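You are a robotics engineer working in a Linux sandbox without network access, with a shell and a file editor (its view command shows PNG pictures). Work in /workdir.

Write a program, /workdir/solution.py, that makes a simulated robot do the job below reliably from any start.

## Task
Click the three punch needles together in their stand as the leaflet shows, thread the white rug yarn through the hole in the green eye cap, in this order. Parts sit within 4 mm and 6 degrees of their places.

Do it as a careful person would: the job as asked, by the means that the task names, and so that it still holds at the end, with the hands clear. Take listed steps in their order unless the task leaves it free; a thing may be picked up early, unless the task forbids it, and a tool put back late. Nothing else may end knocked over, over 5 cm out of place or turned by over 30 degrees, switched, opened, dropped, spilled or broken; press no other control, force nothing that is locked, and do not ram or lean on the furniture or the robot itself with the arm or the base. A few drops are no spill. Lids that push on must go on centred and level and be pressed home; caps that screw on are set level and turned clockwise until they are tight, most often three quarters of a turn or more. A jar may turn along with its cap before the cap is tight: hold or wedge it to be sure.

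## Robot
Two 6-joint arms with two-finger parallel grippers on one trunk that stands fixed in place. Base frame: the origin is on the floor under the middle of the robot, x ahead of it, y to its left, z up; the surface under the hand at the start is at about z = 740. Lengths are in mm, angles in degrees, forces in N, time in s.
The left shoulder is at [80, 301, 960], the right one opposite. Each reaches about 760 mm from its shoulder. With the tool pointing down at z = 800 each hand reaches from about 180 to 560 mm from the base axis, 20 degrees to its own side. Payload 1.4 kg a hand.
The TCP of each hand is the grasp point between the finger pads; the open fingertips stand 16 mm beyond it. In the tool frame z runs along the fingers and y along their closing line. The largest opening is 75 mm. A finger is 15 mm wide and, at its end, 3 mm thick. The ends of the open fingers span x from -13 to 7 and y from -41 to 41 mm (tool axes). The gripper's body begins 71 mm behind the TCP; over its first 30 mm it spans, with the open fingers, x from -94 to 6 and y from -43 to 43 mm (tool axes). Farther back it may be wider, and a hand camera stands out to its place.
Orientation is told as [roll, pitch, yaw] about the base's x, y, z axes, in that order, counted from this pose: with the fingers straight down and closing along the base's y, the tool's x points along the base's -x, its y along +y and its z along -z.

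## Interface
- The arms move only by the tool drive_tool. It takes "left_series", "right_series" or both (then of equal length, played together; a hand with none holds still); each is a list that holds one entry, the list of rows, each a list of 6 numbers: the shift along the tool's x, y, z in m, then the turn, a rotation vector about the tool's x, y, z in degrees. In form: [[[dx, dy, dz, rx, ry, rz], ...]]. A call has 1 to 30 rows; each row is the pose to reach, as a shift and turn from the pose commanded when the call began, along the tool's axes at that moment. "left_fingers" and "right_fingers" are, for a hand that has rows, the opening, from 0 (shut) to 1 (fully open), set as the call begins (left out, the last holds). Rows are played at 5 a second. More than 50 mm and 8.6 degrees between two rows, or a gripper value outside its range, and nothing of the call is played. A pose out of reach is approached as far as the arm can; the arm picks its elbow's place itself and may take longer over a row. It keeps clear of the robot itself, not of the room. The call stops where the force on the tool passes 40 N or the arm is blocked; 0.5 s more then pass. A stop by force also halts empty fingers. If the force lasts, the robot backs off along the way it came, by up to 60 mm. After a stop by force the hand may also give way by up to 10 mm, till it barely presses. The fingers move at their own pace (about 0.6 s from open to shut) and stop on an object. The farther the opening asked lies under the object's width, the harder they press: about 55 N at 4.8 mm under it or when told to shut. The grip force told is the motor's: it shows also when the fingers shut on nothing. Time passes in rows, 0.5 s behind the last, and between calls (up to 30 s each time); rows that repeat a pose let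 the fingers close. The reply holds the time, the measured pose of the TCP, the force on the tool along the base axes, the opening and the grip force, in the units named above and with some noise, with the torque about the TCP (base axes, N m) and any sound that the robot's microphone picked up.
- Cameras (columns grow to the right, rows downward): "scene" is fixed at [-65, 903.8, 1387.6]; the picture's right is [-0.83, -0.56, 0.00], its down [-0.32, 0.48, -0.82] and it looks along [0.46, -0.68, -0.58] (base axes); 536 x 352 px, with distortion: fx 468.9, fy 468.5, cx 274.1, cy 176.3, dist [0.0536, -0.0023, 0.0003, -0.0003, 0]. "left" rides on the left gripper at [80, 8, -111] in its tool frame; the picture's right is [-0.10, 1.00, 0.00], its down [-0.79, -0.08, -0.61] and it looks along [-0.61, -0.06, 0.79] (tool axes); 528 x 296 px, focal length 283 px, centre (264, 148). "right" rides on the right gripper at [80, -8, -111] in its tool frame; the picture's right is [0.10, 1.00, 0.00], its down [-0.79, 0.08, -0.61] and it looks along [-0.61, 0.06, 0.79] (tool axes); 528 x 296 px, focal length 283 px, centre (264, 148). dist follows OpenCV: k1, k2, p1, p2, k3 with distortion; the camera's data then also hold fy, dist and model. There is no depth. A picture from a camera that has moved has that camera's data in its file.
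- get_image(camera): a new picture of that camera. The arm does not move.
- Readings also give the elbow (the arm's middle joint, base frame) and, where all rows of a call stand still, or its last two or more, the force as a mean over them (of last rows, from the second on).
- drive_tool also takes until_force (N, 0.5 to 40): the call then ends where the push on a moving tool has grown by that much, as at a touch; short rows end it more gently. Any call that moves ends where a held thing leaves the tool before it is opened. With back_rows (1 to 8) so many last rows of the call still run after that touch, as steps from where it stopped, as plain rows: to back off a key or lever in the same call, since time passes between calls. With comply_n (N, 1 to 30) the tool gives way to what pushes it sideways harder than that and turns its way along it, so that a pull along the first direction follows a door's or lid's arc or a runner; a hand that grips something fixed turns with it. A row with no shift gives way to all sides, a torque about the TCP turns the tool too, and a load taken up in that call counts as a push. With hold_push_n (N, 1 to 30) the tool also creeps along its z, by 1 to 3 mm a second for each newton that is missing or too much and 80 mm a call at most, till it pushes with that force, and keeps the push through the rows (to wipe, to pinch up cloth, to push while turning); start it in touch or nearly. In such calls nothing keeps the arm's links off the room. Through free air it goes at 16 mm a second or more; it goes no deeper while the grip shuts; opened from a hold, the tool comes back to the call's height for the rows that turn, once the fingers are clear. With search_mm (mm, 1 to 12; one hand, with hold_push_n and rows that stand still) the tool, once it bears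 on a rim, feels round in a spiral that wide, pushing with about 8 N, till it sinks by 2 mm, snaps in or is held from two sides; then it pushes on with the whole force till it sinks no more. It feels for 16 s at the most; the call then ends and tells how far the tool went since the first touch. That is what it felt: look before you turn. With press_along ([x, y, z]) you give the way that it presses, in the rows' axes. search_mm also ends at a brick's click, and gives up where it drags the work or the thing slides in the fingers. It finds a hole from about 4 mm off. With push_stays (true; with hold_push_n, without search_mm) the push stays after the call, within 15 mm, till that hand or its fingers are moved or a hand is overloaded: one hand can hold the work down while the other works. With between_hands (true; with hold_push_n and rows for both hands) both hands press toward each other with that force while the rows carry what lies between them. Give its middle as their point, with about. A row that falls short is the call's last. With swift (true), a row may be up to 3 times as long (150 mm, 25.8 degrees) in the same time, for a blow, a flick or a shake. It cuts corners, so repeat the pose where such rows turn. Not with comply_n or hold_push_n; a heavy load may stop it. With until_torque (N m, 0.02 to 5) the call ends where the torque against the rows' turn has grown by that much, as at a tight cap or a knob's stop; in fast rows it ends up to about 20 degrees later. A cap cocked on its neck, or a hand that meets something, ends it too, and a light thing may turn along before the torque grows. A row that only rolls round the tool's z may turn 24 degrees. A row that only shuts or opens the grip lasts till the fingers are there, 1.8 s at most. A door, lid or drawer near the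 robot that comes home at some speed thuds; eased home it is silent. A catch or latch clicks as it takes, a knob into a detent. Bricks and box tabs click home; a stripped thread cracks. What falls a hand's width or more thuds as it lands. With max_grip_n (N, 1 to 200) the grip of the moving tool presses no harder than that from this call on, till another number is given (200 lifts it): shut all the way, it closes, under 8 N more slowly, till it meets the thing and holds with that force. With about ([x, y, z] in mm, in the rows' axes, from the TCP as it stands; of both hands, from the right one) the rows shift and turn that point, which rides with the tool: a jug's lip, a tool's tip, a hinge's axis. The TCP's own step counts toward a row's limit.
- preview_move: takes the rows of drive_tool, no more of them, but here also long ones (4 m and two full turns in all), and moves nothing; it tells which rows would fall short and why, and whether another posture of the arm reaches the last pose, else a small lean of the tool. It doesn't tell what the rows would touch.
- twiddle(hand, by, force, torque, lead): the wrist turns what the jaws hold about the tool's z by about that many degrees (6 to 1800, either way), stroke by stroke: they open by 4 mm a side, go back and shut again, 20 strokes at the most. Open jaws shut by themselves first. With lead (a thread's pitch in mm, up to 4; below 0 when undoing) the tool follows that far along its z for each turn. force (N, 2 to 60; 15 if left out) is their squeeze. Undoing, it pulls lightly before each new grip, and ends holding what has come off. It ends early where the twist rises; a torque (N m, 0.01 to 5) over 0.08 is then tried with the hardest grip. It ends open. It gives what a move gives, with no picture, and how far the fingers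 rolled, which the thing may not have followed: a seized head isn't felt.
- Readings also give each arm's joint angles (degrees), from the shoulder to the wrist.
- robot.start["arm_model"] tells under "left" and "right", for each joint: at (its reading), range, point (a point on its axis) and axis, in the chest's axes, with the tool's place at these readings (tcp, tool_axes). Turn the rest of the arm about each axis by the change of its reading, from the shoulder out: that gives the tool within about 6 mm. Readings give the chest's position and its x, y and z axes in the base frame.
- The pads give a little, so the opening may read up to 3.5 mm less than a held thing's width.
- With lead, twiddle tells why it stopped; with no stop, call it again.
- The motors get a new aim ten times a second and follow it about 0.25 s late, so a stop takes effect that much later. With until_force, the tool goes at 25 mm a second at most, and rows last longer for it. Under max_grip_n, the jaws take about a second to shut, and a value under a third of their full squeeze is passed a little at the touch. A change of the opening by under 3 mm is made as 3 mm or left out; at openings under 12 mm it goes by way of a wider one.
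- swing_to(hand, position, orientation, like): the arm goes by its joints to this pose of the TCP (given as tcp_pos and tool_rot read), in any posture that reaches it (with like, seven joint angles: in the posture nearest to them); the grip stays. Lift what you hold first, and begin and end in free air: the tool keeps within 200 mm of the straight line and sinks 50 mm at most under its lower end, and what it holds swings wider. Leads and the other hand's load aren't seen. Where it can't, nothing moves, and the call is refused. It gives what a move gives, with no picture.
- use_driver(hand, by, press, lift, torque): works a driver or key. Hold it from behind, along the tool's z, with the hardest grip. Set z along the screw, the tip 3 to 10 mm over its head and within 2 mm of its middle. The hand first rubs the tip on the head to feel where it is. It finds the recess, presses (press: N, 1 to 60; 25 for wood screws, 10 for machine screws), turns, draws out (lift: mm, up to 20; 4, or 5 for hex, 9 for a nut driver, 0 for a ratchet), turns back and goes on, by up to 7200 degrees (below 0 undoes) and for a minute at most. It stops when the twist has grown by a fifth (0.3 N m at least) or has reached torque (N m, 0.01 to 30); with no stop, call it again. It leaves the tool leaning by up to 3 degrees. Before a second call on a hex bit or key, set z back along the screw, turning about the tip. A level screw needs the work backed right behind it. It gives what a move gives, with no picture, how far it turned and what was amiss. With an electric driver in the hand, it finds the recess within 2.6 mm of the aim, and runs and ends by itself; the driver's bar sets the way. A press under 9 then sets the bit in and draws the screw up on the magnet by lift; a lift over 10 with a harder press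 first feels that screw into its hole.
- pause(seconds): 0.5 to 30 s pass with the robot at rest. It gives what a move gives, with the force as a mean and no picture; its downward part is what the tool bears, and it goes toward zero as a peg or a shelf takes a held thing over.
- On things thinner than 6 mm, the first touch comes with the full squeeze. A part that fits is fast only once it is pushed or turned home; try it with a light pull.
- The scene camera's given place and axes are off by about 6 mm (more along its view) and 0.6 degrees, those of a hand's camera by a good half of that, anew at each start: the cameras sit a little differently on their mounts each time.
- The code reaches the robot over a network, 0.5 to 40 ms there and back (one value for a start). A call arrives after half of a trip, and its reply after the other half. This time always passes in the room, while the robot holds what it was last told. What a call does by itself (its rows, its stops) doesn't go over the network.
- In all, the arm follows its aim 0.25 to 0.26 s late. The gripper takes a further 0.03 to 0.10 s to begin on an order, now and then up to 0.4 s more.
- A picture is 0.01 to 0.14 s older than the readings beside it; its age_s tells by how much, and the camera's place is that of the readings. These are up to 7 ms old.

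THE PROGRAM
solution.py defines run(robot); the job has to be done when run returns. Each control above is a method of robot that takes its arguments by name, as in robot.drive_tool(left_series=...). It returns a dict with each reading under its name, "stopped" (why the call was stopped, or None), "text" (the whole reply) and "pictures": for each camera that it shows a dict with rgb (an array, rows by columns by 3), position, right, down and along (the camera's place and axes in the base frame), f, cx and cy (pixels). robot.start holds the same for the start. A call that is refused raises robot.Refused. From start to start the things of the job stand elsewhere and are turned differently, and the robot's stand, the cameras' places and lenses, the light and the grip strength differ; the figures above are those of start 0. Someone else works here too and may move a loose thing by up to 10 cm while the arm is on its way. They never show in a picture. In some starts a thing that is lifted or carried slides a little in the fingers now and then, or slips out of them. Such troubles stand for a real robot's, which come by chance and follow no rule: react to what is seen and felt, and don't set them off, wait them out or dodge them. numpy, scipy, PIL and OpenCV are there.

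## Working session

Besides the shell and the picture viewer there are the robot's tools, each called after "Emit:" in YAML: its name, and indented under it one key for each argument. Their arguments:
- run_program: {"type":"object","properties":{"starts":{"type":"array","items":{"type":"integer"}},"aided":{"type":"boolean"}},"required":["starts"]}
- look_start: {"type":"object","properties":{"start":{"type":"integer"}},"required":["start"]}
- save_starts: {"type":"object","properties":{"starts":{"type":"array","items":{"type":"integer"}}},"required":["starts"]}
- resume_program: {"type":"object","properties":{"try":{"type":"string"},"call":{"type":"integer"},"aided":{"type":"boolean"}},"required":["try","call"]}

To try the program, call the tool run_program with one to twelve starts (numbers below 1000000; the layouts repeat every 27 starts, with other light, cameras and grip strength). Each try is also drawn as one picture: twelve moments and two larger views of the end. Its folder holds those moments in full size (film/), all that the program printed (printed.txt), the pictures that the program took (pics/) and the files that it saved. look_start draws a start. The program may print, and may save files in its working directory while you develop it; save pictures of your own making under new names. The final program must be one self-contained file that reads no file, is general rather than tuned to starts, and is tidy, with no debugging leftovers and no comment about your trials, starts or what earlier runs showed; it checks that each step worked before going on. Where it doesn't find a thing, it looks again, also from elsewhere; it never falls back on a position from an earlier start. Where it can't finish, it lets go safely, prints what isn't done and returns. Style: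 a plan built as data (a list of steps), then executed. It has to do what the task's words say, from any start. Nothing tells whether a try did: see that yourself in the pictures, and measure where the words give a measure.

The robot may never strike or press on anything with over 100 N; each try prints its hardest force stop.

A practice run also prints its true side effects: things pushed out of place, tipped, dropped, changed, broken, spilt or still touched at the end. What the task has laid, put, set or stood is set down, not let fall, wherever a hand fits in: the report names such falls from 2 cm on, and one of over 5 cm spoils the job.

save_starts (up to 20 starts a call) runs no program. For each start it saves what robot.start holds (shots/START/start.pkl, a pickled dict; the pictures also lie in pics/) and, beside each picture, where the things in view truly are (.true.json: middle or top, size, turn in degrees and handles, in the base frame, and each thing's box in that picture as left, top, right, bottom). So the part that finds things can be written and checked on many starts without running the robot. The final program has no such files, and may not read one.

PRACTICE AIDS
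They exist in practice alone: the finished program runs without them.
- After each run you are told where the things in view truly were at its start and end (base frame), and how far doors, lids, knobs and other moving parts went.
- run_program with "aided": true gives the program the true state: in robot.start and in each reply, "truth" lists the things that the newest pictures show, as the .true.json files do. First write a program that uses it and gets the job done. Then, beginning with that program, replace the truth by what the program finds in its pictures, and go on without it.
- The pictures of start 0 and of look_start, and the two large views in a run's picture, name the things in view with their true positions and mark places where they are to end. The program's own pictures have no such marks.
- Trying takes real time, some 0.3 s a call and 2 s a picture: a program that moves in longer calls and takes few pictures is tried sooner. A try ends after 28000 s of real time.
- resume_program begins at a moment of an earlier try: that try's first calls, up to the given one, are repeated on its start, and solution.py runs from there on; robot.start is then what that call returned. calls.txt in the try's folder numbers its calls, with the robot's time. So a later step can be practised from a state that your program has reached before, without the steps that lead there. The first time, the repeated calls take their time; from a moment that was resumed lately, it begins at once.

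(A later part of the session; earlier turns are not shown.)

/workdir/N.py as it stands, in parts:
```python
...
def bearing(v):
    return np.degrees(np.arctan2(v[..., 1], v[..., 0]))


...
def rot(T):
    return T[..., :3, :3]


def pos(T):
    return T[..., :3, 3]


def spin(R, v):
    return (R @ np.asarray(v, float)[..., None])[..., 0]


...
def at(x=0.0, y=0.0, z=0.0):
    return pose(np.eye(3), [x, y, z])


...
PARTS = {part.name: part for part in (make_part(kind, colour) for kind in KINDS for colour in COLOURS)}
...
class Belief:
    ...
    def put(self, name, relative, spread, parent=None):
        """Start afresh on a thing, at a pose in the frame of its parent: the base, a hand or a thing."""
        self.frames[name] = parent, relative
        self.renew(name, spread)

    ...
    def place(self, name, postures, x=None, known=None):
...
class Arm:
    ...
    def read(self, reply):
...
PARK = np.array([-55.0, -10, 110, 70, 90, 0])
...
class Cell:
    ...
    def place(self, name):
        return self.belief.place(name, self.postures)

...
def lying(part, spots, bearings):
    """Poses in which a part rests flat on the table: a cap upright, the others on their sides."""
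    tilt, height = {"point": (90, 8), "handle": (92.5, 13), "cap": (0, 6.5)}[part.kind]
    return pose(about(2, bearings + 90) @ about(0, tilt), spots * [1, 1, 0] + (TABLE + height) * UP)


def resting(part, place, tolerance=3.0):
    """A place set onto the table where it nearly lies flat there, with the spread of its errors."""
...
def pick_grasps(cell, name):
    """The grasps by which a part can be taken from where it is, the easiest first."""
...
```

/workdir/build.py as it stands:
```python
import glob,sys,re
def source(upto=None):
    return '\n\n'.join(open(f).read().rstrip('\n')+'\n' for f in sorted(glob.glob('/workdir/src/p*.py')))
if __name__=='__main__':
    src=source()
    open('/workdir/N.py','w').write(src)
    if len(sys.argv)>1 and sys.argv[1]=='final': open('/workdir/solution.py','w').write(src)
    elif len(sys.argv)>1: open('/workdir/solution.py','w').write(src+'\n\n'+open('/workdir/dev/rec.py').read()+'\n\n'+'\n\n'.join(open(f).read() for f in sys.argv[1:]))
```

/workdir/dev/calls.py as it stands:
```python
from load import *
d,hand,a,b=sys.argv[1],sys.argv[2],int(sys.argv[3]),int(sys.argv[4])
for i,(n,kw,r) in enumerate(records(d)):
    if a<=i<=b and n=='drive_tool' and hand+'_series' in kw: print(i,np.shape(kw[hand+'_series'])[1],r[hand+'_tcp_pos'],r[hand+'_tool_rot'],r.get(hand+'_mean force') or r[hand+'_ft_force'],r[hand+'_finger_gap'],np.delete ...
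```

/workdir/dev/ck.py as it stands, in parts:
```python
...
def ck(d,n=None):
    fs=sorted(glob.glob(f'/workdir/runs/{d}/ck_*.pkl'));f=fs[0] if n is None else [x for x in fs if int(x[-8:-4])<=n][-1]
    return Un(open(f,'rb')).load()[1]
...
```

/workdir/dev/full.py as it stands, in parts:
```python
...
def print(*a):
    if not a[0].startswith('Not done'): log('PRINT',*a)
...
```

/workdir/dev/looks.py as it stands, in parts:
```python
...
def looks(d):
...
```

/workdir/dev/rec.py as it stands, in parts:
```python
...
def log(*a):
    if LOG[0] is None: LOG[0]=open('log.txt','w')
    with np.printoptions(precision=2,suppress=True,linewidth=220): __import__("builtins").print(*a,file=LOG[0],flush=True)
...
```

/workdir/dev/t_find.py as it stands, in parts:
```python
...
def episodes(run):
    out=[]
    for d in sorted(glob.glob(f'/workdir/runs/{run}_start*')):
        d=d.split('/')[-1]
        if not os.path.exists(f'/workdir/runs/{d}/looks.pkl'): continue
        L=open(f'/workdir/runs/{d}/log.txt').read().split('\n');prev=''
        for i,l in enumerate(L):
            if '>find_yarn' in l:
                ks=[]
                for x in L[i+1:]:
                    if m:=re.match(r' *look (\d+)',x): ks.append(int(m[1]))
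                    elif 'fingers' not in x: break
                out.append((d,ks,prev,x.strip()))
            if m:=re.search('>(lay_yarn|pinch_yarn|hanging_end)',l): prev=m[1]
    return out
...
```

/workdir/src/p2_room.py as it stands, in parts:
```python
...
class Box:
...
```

View /workdir/v/m.png

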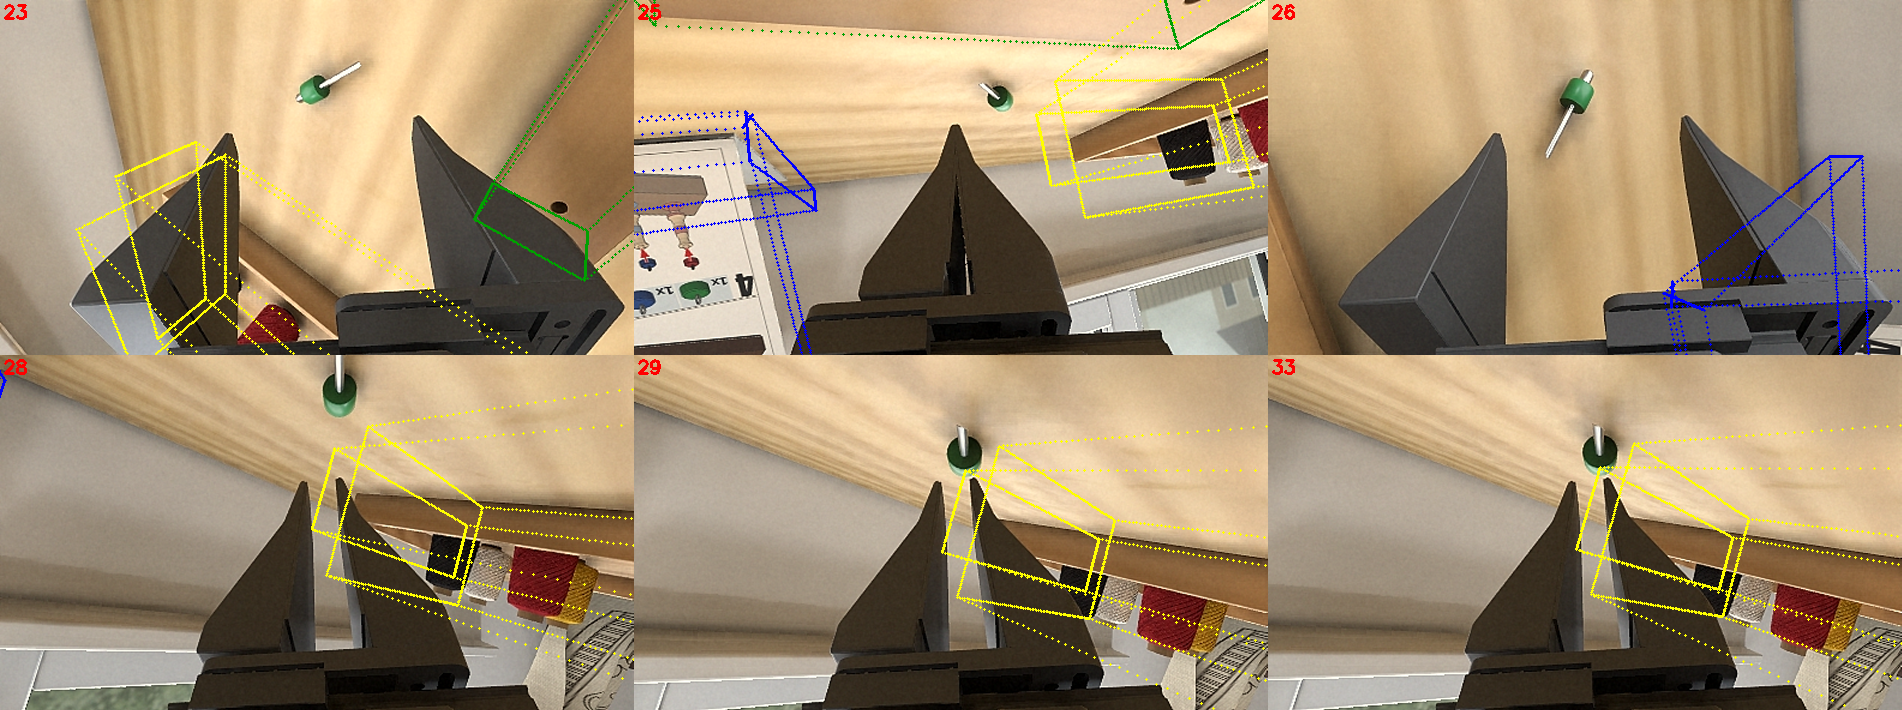

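```bash
cd /workdir/dev && export OMP_NUM_THREADS=1 OPENBLAS_NUM_THREADS=1 && python3 calls.py 038_start41 left 66 73; cat t_shove.py; grep -n "shove " ../runs/038_*/log.txt | cut -c1-100 | head -20; cat ../src/p8_a*.py
```

```text
67 1 [688.7, 431.4, 790.0] [35.6, -1.9, -93.3] [-3.35, -0.68, 0.93] 0.0 [ -10   65   58   22   80 -100] 
68 21 [645.0, 347.8, 800.4] [12.7, -40.6, 14.5] [-0.5, -0.3, -1.7] 0.0 [  1  58  66  19 112  12] 
70 9 [644.8, 353.6, 760.8] [12.8, -40.5, 14.8] [0.9, -0.5, 1.8] 0.0 [  0  62  67  13 112  12] 
71 15 [608.6, 353.7, 767.3] [11.6, -43.4, 15.4] [5.5, 0.4, 0.0] 0.0 [  0  52  87   0 112  12] 
72 12 [610.0, 348.4, 807.9] [12.6, -40.9, 14.6] [0.3, 0.1, -1.4] 0.0 [  1  49  82  12 112  12] 
73 22 [695.2, 395.0, 800.5] [40.5, 26.1, -77.5] [-5.0, -0.1, 1.5] 0.0 [  2  71  54  16 119 -96] 
from t_why import *
def cases():
  for d,k,n in (('035_start10',68,'blue point'),('035_start14',23,'green point'),('035_start1',70,'blue point'),('035_start1',83,'blue point')):
    for kk,nn,cell,p,T in looks(d):
        if kk==k+1: break
    c=ck(d,9999);c.belief=cell.belief;c.furniture=cell.furniture;c.clicked=set()
    for a in c.arms.values(): a.motor=PARK.copy();a.belief=c.belief;a.bumps=[]
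    yield d,c,n
say=lambda g:f'{g[0].score:.2f} {g[0].hand[0]} w{g[0].grip.width} d{g[0].grip.depth} k{g[0].grip.skew} p{g[0].pitch}' if g else '---'
if __name__=='__main__':
  for d,c,n in cases():
    b=c.furniture['point block'][0];print(d,n,say(pick_grasps(c,n)),[(m,pos(c.place(m))[:2].round().tolist()) for m in c.known() if norm(pos(c.place(m))-pos(b.place))<150])
    for v in ((40,0),(-40,0),(0,40),(0,-40)):
        c.furniture['point block']=[Box(b.place@at(*v,0),b.size)];t=time.time()
        print('   ',spin(rot(b.place),[*v,0]).round(),say(pick_grasps(c,n)),round(time.time()-t,1))
    c.furniture['point block']=[];print('    none',say(pick_grasps(c,n)))
../runs/038_start28/log.txt:102:     shove left [-1.   0.1  0. ] 0.43
../runs/038_start28/log.txt:103:     shove right [-1.   0.1  0. ] 0.0
../runs/038_start28/log.txt:104:     shove left [-0.1 -1.  -0. ] 0.54
../runs/038_start28/log.txt:105:     shove right [-0.1 -1.  -0. ] 0.0
../runs/038_start37/log.txt:92:     shove left [ 0.1 -1.  -0. ] 0.68
../runs/038_start37/log.txt:93:     shove right [ 0.1 -1.  -0. ] 0.0
../runs/038_start37/log.txt:94:     shove left [ 1.   0.1 -0. ] 1.0
../runs/038_start37/log.txt:95:     shove right [ 1.   0.1 -0. ] 0.67
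../runs/038_start41/log.txt:42:     shove left [0. 1. 0.] 1.0
../runs/038_start41/log.txt:43:     shove right [0. 1. 0.] 0.0
../runs/038_start41/log.txt:44:     shove left [-1.  0.  0.] 0.44
../runs/038_start41/log.txt:45:     shove right [-1.  0.  0.] 0.0
../runs/038_start41/log.txt:46:     shove left [ 1. -0. -0.] 1.0
../runs/038_start41/log.txt:47:     shove right [ 1. -0. -0.] 0.0
../runs/038_start52/log.txt:121:     shove left [-1.  0.  0.] 0.47
../runs/038_start52/log.txt:122:     shove right [-1.  0.  0.] 0.0
# ---------------------------------------------------------------- the furniture, seen in plan

PLAN_STEP, PLAN_CORNER = 2.5, np.array([180.0, -520.0])
PLAN = np.stack(np.meshgrid(np.arange(PLAN_CORNER[0], 960, PLAN_STEP), np.arange(PLAN_CORNER[1], 760, PLAN_STEP)), -1)
INLAND = np.all((PLAN > [280, -300]) & (PLAN < [760, 590]), -1)  # clear of the edges of the table
REST_SIZE, PEG_TOP, PEG_SPACING = np.array([160.0, 60.0, 10.0]), 21.0, 50.0
SKEIN_SIZE = np.array([147.0, 78.0, 70.0])
LEAFLET_WIDTH, LEAFLET_LENGTH, LEAFLET_LEAN = 420.0, 328.0, 36.0


def plan_points(height):
    return np.concatenate([PLAN, np.full(PLAN.shape[:2] + (1,), height)], -1)


def in_plan(picture, image, height, shapes=()):
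    """An image of a picture laid onto a level, and how much each cell of it counts."""
    points = plan_points(height)
    coarse = points[1::3, 1::3]
    seen = picture.shows(coarse, 3)
    seen[seen] = ~hidden_by(shapes, pos(picture.place), coarse[seen])
    way = pos(picture.place) - coarse
    weight = cv2.erode(seen.astype(np.float32), np.ones((3, 3))) * np.clip(350 * way[..., 2] / norm(way) ** 2, 0, 1) ** 3
    return lookup(image, picture.project(points)), cv2.resize(weight.astype(np.float32), PLAN.shape[1::-1])


def paleness(picture):
    """From 0 for wood to 1 for what is white or grey."""
    rgb = cv2.GaussianBlur(picture.rgb, (0, 0), 1.0)
    warmth = (rgb[..., 0] - rgb[..., 2]) / (rgb.max(-1) + 25)
    wood = np.percentile(warmth[rgb.max(-1) > 90], 80)
    return np.clip(2.2 - 3 * warmth / max(wood, 0.25), 0, 1) * np.clip(rgb.max(-1) / 30 - 2, 0, 1)


def pale_plan(pictures, height):
    """From -1 where some picture shows wood to 1 where all show something pale; 0 where none shows anything."""
    total = weights = 0
    for picture in pictures:
        pale, weight = in_plan(picture, paleness(picture), height)
        weight = weight * (2.5 - 1.5 * pale)
        total, weights = total + weight * (2 * pale - 1), weights + weight
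    return total / (weights + 0.02)


def edge_plan(pictures, height, shapes):
    """Where the pictures agree on edges at a level, by their doubled angle, and on dark dots."""
    total = weights = 0
    for picture in pictures:
        shade, weight = in_plan(picture, np.log(picture.rgb[..., 1] + 15), height, shapes)
        gx, gy = (cv2.Sobel(shade, cv2.CV_32F, k, 1 - k, scale=1 / 4) for k in (1, 0))
        power = gx**2 + gy**2 + 0.15**2
        dots = np.clip(cv2.morphologyEx(shade, cv2.MORPH_BLACKHAT, np.ones((5, 5))), 0, 1)
        total = total + weight[..., None] * np.dstack([(gx**2 - gy**2) / power, 2 * gx * gy / power, dots])
        weights = weights + weight[..., None]
    return cv2.GaussianBlur(total / (weights + 0.15), (0, 0), 0.7)


def polish(score, start, sizes, rng):
    """Climb from start to better values by random steps; score rates many values at once."""
    best = np.array(start, float)
    for scale in (1, 0.7, 0.5, 0.3, 0.2):
        trials = best + rng.normal(size=(40, len(best))) * sizes * scale * (np.arange(40) > 0)[:, None]
        scores = score(trials)
        best = trials[scores.argmax()]
    return best, scores.max()


def match_plan(maps, points, weights, yaws, rng, allowed=True):
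    """The level pose at which a pattern of points, with weights(yaw) for each map, fits best, and its score."""
    reach = int(norm(points).max() / PLAN_STEP) + 2
    best = (-math.inf,)
    for yaw in yaws:
        kernel = np.zeros((2 * reach + 1, 2 * reach + 1, maps.shape[2]), np.float32)
        columns, rows = np.round(points @ about(2, yaw)[:2, :2].T / PLAN_STEP).astype(int).T + reach
        np.add.at(kernel, (rows, columns), weights(yaw))
        fit = sum(cv2.filter2D(maps[..., k], -1, kernel[..., k], borderType=cv2.BORDER_CONSTANT)
                  for k in range(maps.shape[2])) * allowed
        best = max(best, (fit.max(), *PLAN.reshape(-1, 2)[fit.argmax()], yaw))

    def score(trials):
        spots = points @ np.swapaxes(about(2, trials[:, 2])[:, :2, :2], 1, 2) + trials[:, None, :2]
        values = lookup(maps, (spots - PLAN_CORNER) / PLAN_STEP).reshape(len(trials), len(points), -1)
        return np.sum(values * weights(best[3]), (1, 2))

    (x, y, yaw), fit = polish(score, best[1:], [2, 2, 1.5], rng)
    return pose(about(2, yaw), [x, y, TABLE]), fit


def spot_leaflet(pictures, rng):
    """The middle of the leaflet's foot, with x pointing behind it: pale inside its corners, wood outside."""
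    across, back = (grid.ravel() for grid in np.meshgrid(np.arange(-235.0, 236, 5), np.arange(-27.5, 30, 5)))
    inside = (back > 0) & (np.abs(across) < LEAFLET_WIDTH / 2)
    weight = np.where(inside, 1, -1) * np.where(np.abs(np.abs(across) - LEAFLET_WIDTH / 2) < 26, 3, 1) / (8 + np.abs(back))
    return match_plan(pale_plan(pictures, TABLE)[..., None], np.column_stack([back, across]),
                      lambda yaw: weight[:, None] / np.abs(weight).sum(), range(-60, 61, 3), rng, PLAN[..., 0] > 450)


def leaflet_shapes(foot):
    sheet = foot @ pose(about(1, LEAFLET_LEAN), np.zeros(3))
    return [Box(sheet @ at(15, 0, LEAFLET_LENGTH / 2), np.array([36, LEAFLET_WIDTH + 16, LEAFLET_LENGTH + 12])),
            Box(foot @ at(205, 0, 0), np.array([400, LEAFLET_WIDTH + 16, 40]))]


def mark_border(cell, spots):
    """Other people's things stand farther left than any spot where one of the job has been: low at first, then higher."""
    cell.border = max(cell.border, *np.array(spots)[:, 1])
    cell.furniture["beyond"] = [Box(at(650, cell.border + gap + 200, TABLE), np.array([600, 400, 2 * height]))
                                for gap, height in ((62, 56), (110, 110))]


def spot_board(pictures, size, dotted, shapes, rng):
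    """A wooden board by the edges of its top and the row of dots on it."""
    sides = [(np.linspace(-length / 2, length / 2, int(length / 3)), side * width / 2, k)
             for k, (length, width) in enumerate((size[:2], size[1::-1])) for side in (-1, 1)]
    rim = np.array([((a, b), (b, a))[k] + (90 * (1 - k),) for run, b, k in sides for a in run])
    dots = np.array([(x, 0) for x in (-PEG_SPACING, 0, PEG_SPACING)])

    def weights(yaw):
        edges = heading(2 * (rim[:, 2] + yaw)) * (1 + (rim[:, 2:] == 0))
        return np.vstack([edges / np.sum(norm(edges)), np.tile([0, 0, dotted / 3], (3, 1))])

    allowed = INLAND & (np.min([shape.distance(plan_points(TABLE + 5)) for shape in shapes], 0) > 15)
    maps = edge_plan(pictures, TABLE + size[2], shapes)
    return match_plan(maps, np.vstack([rim[:, :2], dots]), weights, range(0, 180, 3), rng, allowed)


def spot_skein(pictures, shapes, rng):
    """The skein by its plan at half its height: pale inside, wood round it."""
    pale = np.minimum(pale_plan(pictures, TABLE + 35), pale_plan(pictures, TABLE + 50))
    length, width, _ = SKEIN_SIZE
    points = np.array(list(itertools.product(np.arange(-100.0, 101, 5), repeat=2)))
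    out = np.hypot(np.maximum(np.abs(points[:, 0]) - (length - width) / 2, 0), points[:, 1]) - width / 2
    inside, outside = points[out < -3], points[(out > 5) & (out < 25)]
    weights = np.concatenate([np.full((len(some), 1), sign / len(some)) for some, sign in ((inside, 0.5), (outside, -0.5))])
    allowed = np.min([shape.distance(plan_points(TABLE + 35)) for shape in shapes], 0) > 25
    return match_plan(pale[..., None], np.vstack([inside, outside]), lambda yaw: weights, range(0, 180, 10), rng, allowed)


def spot_furniture(cell, pictures):
    """Find what the arms must keep off."""
    furniture, solid = {}, [STAND.shape(cell.place("stand"))]
    foot, fit = spot_leaflet(pictures, cell.rng)
    furniture["leaflet"] = leaflet_shapes(foot)
    solid += furniture["leaflet"]
    place, fit1 = spot_skein(pictures, solid, cell.rng)
    furniture["skein"] = [Box(place @ at(z=SKEIN_SIZE[2] / 2), SKEIN_SIZE + 6)]
    solid += furniture["skein"]
    place, fit2 = spot_board(pictures, BLOCK_SIZE, 1.0, solid, cell.rng)
    furniture["point block"] = [Box(place @ at(z=BLOCK_SIZE[2] / 2), BLOCK_SIZE + [2, 2, 0])]
    solid += furniture["point block"]
    place, fit3 = spot_board(pictures, REST_SIZE, 0.0, solid, cell.rng)
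    furniture["handle rest"] = [Box(place @ at(z=REST_SIZE[2] / 2), REST_SIZE + [2, 2, 0])]
    furniture["handle rest"] += [Rod(carry(place, [x, 0, 0]), carry(place, [x, 0, PEG_TOP - 5]), 6)
                                 for x in (-PEG_SPACING, 0, PEG_SPACING)]
    cell.fits = fit, fit1, fit2, fit3
    return furniture
```

```bash
cd /workdir && export OMP_NUM_THREADS=1 OPENBLAS_NUM_THREADS=1 && python3 build.py && cd dev && cat > t_shove4.py <<'EOF'
from t_why import *
def cases():
  for d,n in (('038_start41','green point'),('038_start28','blue point'),('038_start37','blue point'),('038_start52','blue point')):
    L=open(f'/workdir/runs/{d}/log.txt').read().split('\n');i=[i for i,l in enumerate(L) if 'shove left' in l][0]
    n=' '.join(L[i-1].split()[1:3]);k=int([l for l in L[:i] if 'look ' in l and 'found' in l][-1].split()[1])
    for kk,nn,cell,p,T in looks(d):
        if kk==k: break
    c=ck(d);c.belief=cell.belief;c.furniture=cell.furniture;c.clicked=set();c.yarn_fold=None
    for a in c.arms.values(): a.motor=PARK.copy();a.belief=c.belief;a.bumps=[]
    yield d,c,n
say=lambda g:f'{g[0].score:.2f} {g[0].hand[0]} w{g[0].grip.width} d{g[0].grip.depth} k{g[0].grip.skew} p{g[0].pitch}' if g else '---'
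if __name__=='__main__':
  for d,c,n in cases():
    b=c.furniture['point block'][0];print(d,n,pos(c.place(n)).round(),round(bearing(c.place(n)[:3,2])),'block',pos(b.place).round(),round(bearing(b.place[:3,0])),b.size,say(pick_grasps(c,n)))
    for v in ((36,0),(-36,0),(0,36),(0,-36)):
        c.furniture['point block']=[Box(b.place@at(*v,0),b.size)];t=time.time()
        print('   ',spin(rot(b.place),[*v,0]).round(),say(pick_grasps(c,n)),round(time.time()-t,1))
    c.furniture['point block']=[];print('    none',say(pick_grasps(c,n)))
    c.furniture['point block']=[b];P=c.place(n)
    for dx,dy,yaw in ((0,0,10),(0,0,190),(0,0,100),(-25,0,None),(-50,0,None),(0,40,None),(-20,50,None)):
        c.belief.put(n,*resting(PARTS[n],lying(PARTS[n],pos(P)+[dx,dy,0],bearing(P[:3,2]) if yaw is None else yaw)));print('    part',dx,dy,yaw,say(pick_grasps(c,n)))
EOF
timeout 500 python3 t_shove4.py; grep -n "pick .* point.*s0\.[012]" ../runs/038_*/log.txt | cut -c1-120
```

```text
038_start41 green point [734. 419. 748.] 45 block [584. 346. 760.] 89 [162.  50.  40.] ---
    [ 0. 36.  0.] 0.01 l w3 d3 k15 p137 3.2
    [ -0. -36.   0.] --- 3.1
    [-36.   0.   0.] 0.04 l w3 d4 k0 p137 3.2
    [36. -0.  0.] 0.02 l w3 d4 k-30 p137 3.3
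    none 0.09 l w3 d4 k0 p137
    part 0 0 10 0.04 l w3 d3 k-30 p137
    part 0 0 190 ---
    part 0 0 100 ---
    part -25 0 None 0.04 l w3 d4 k0 p124
    part -50 0 None 0.17 l w3 d6 k-15 p137
    part 0 40 None ---
    part -20 50 None 0.05 l w3 d6 k-45 p137
038_start28 blue point [643. 489. 748.] -84 block [602. 410. 760.] 85 [162.  50.  40.] 0.03 l w3 d4 k-45 p-49
    [ 3. 36.  0.] --- 3.5
    [ -3. -36.   0.] 0.17 l w15.5 d6 k-45 p-49 1.2
    [-36.   3.   0.] 0.09 l w3 d4 k0 p-49 2.6
    [36. -3.  0.] 0.04 l w3 d4 k0 p-77 3.5
    none 0.15 l w15.5 d6 k-30 p-43
    part 0 0 10 ---
    part 0 0 190 0.10 l w3 d6 k0 p-49
    part 0 0 100 ---
    part -25 0 None 0.05 l w3 d3 k-15 p-77
    part -50 0 None 0.09 l w3 d4 k0 p-77
    part 0 40 None 0.07 l w15.5 d6 k-45 p-49
    part -20 50 None 0.05 l w15.5 d3 k0 p-56
038_start37 blue point [556. 329. 748.] 14 block [553. 238. 760.] 94 [162.  50.  40.] ---
    [-2. 36.  0.] --- 3.7
    [  2. -36.   0.] 0.50 l w15.5 d6 k0 p115 0.2
    [-36.  -2.   0.] 0.36 l w15.5 d6 k0 p103 0.1
    [36.  2.  0.] 0.40 l w3 d6 k0 p115 0.3
    none 0.50 l w15.5 d6 k0 p115
    part 0 0 10 ---
    part 0 0 190 0.10 l w3 d4 k0 p-77
    part 0 0 100 0.51 l w15.5 d6.1 k0.0 p75
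    part -25 0 None 0.06 l w3 d6 k0 p115
    part -50 0 None 0.40 l w3 d6 k0 p115
    part 0 40 None 0.50 l w15.5 d6 k0 p115
    part -20 50 None 0.50 l w15.5 d6 k0 p103
038_start52 red point [571. 518. 749.] 98 block [530. 505. 760.] 90 [162.  50.  40.] 0.11 l w3 d6 k0 p131
    [ 0. 36.  0.] 0.11 l w3 d6 k0 p131 2.3
    [ -0. -36.   0.] 0.11 l w3 d6 k0 p131 2.2
    [-36.   0.   0.] 0.26 l w15.5 d6 k0 p-103 0.2
    [36. -0.  0.] --- 3.8
    none 0.26 l w15.5 d6 k0 p-103
    part 0 0 10 0.00 l w15.5 d3 k-15 p103
    part 0 0 190 0.28 l w3 d6 k0 p-56
    part 0 0 100 0.10 l w3 d6 k0 p124
    part -25 0 None ---
    part -50 0 None ---
    part 0 40 None 0.07 l w3 d4 k0 p131
    part -20 50 None ---
../runs/038_start28/log.txt:116:  >pick blue point left p-49 r90 s0.21 w15.5 o47 d6 k-45 [call 170]
../runs/038_start29/log.txt:93:  >pick blue point left p115 r260 s0.25 w15.5 o24 d4 k0 [call 131]
../runs/038_start35/log.txt:101:  >pick blue point left p115 r275 s0.22 w3 o16 d6 k15 [call 173]
../runs/038_start37/log.txt:43:  >pick red point right p-43 r90 s0.22 w15.5 o29 d6 k-15 [call 62]
../runs/038_start40/log.txt:43:  >pick green point left p115 r270 s0.03 w15.5 o24 d6 k0 [call 67]
../runs/038_start40/log.txt:62:  >pick green point left p115 r270 s0.04 w15.5 o24 d6 k0 [call 95]
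../runs/038_start40/log.txt:124:  >pick blue point left p124 r270 s0.13 w15.5 o24 d6 k0 [call 196]
../runs/038_start40/log.txt:174:  >pick red point left p124 r270 s0.03 w15.5 o24 d6 k0 [call 267]
../runs/038_start40/log.txt:193:  >pick red point left p124 r270 s0.03 w15.5 o24 d6 k0 [call 290]
../runs/038_start40/log.txt:227:  >pick red point left p124 r270 s0.19 w15.5 o24 d6 k0 [call 323]
../runs/038_start41/log.txt:58:  >pick green point left p137 r250 s0.04 w3 o11 d4 k0 [call 78]
../runs/038_start41/log.txt:80:  >pick green point left p137 r250 s0.01 w3 o11 d4 k0 [call 98]
../runs/038_start41/log.txt:153:  >pick red point left p137 r285 s0.14 w15.5 o24 d3 k0 [call 179]
../runs/038_start41/log.txt:181:  >pick red point left p137 r265 s0.09 w15.5 o47 d4 k45 [call 208]
../runs/038_start41/log.txt:232:  >pick green point left p137 r250 s0.00 w3 o11 d4 k0 [call 281]
../runs/038_start41/log.txt:254:  >pick green point left p137 r250 s0.00 w3 o11 d4 k0 [call 298]
../runs/038_start41/log.txt:276:  >pick green point left p137 r250 s0.00 w3 o11 d4 k0 [call 314]
../runs/038_start41/log.txt:298:  >pick green point left p137 r250 s0.00 w3 o11 d4 k0 [call 333]
../runs/038_start47/log.txt:124:  >pick red point left p60 r280 s0.26 w15.5 o34 d6.1 k0.0 [call 180]
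../runs/038_start52/log.txt:43:  >pick blue point left p115 r265 s0.03 w3 o11 d6 k0 [call 66]
../runs/038_start52/log.txt:213:  >pick green point left p124 r275 s0.28 w3 o11 d6 k0 [call 292]
```

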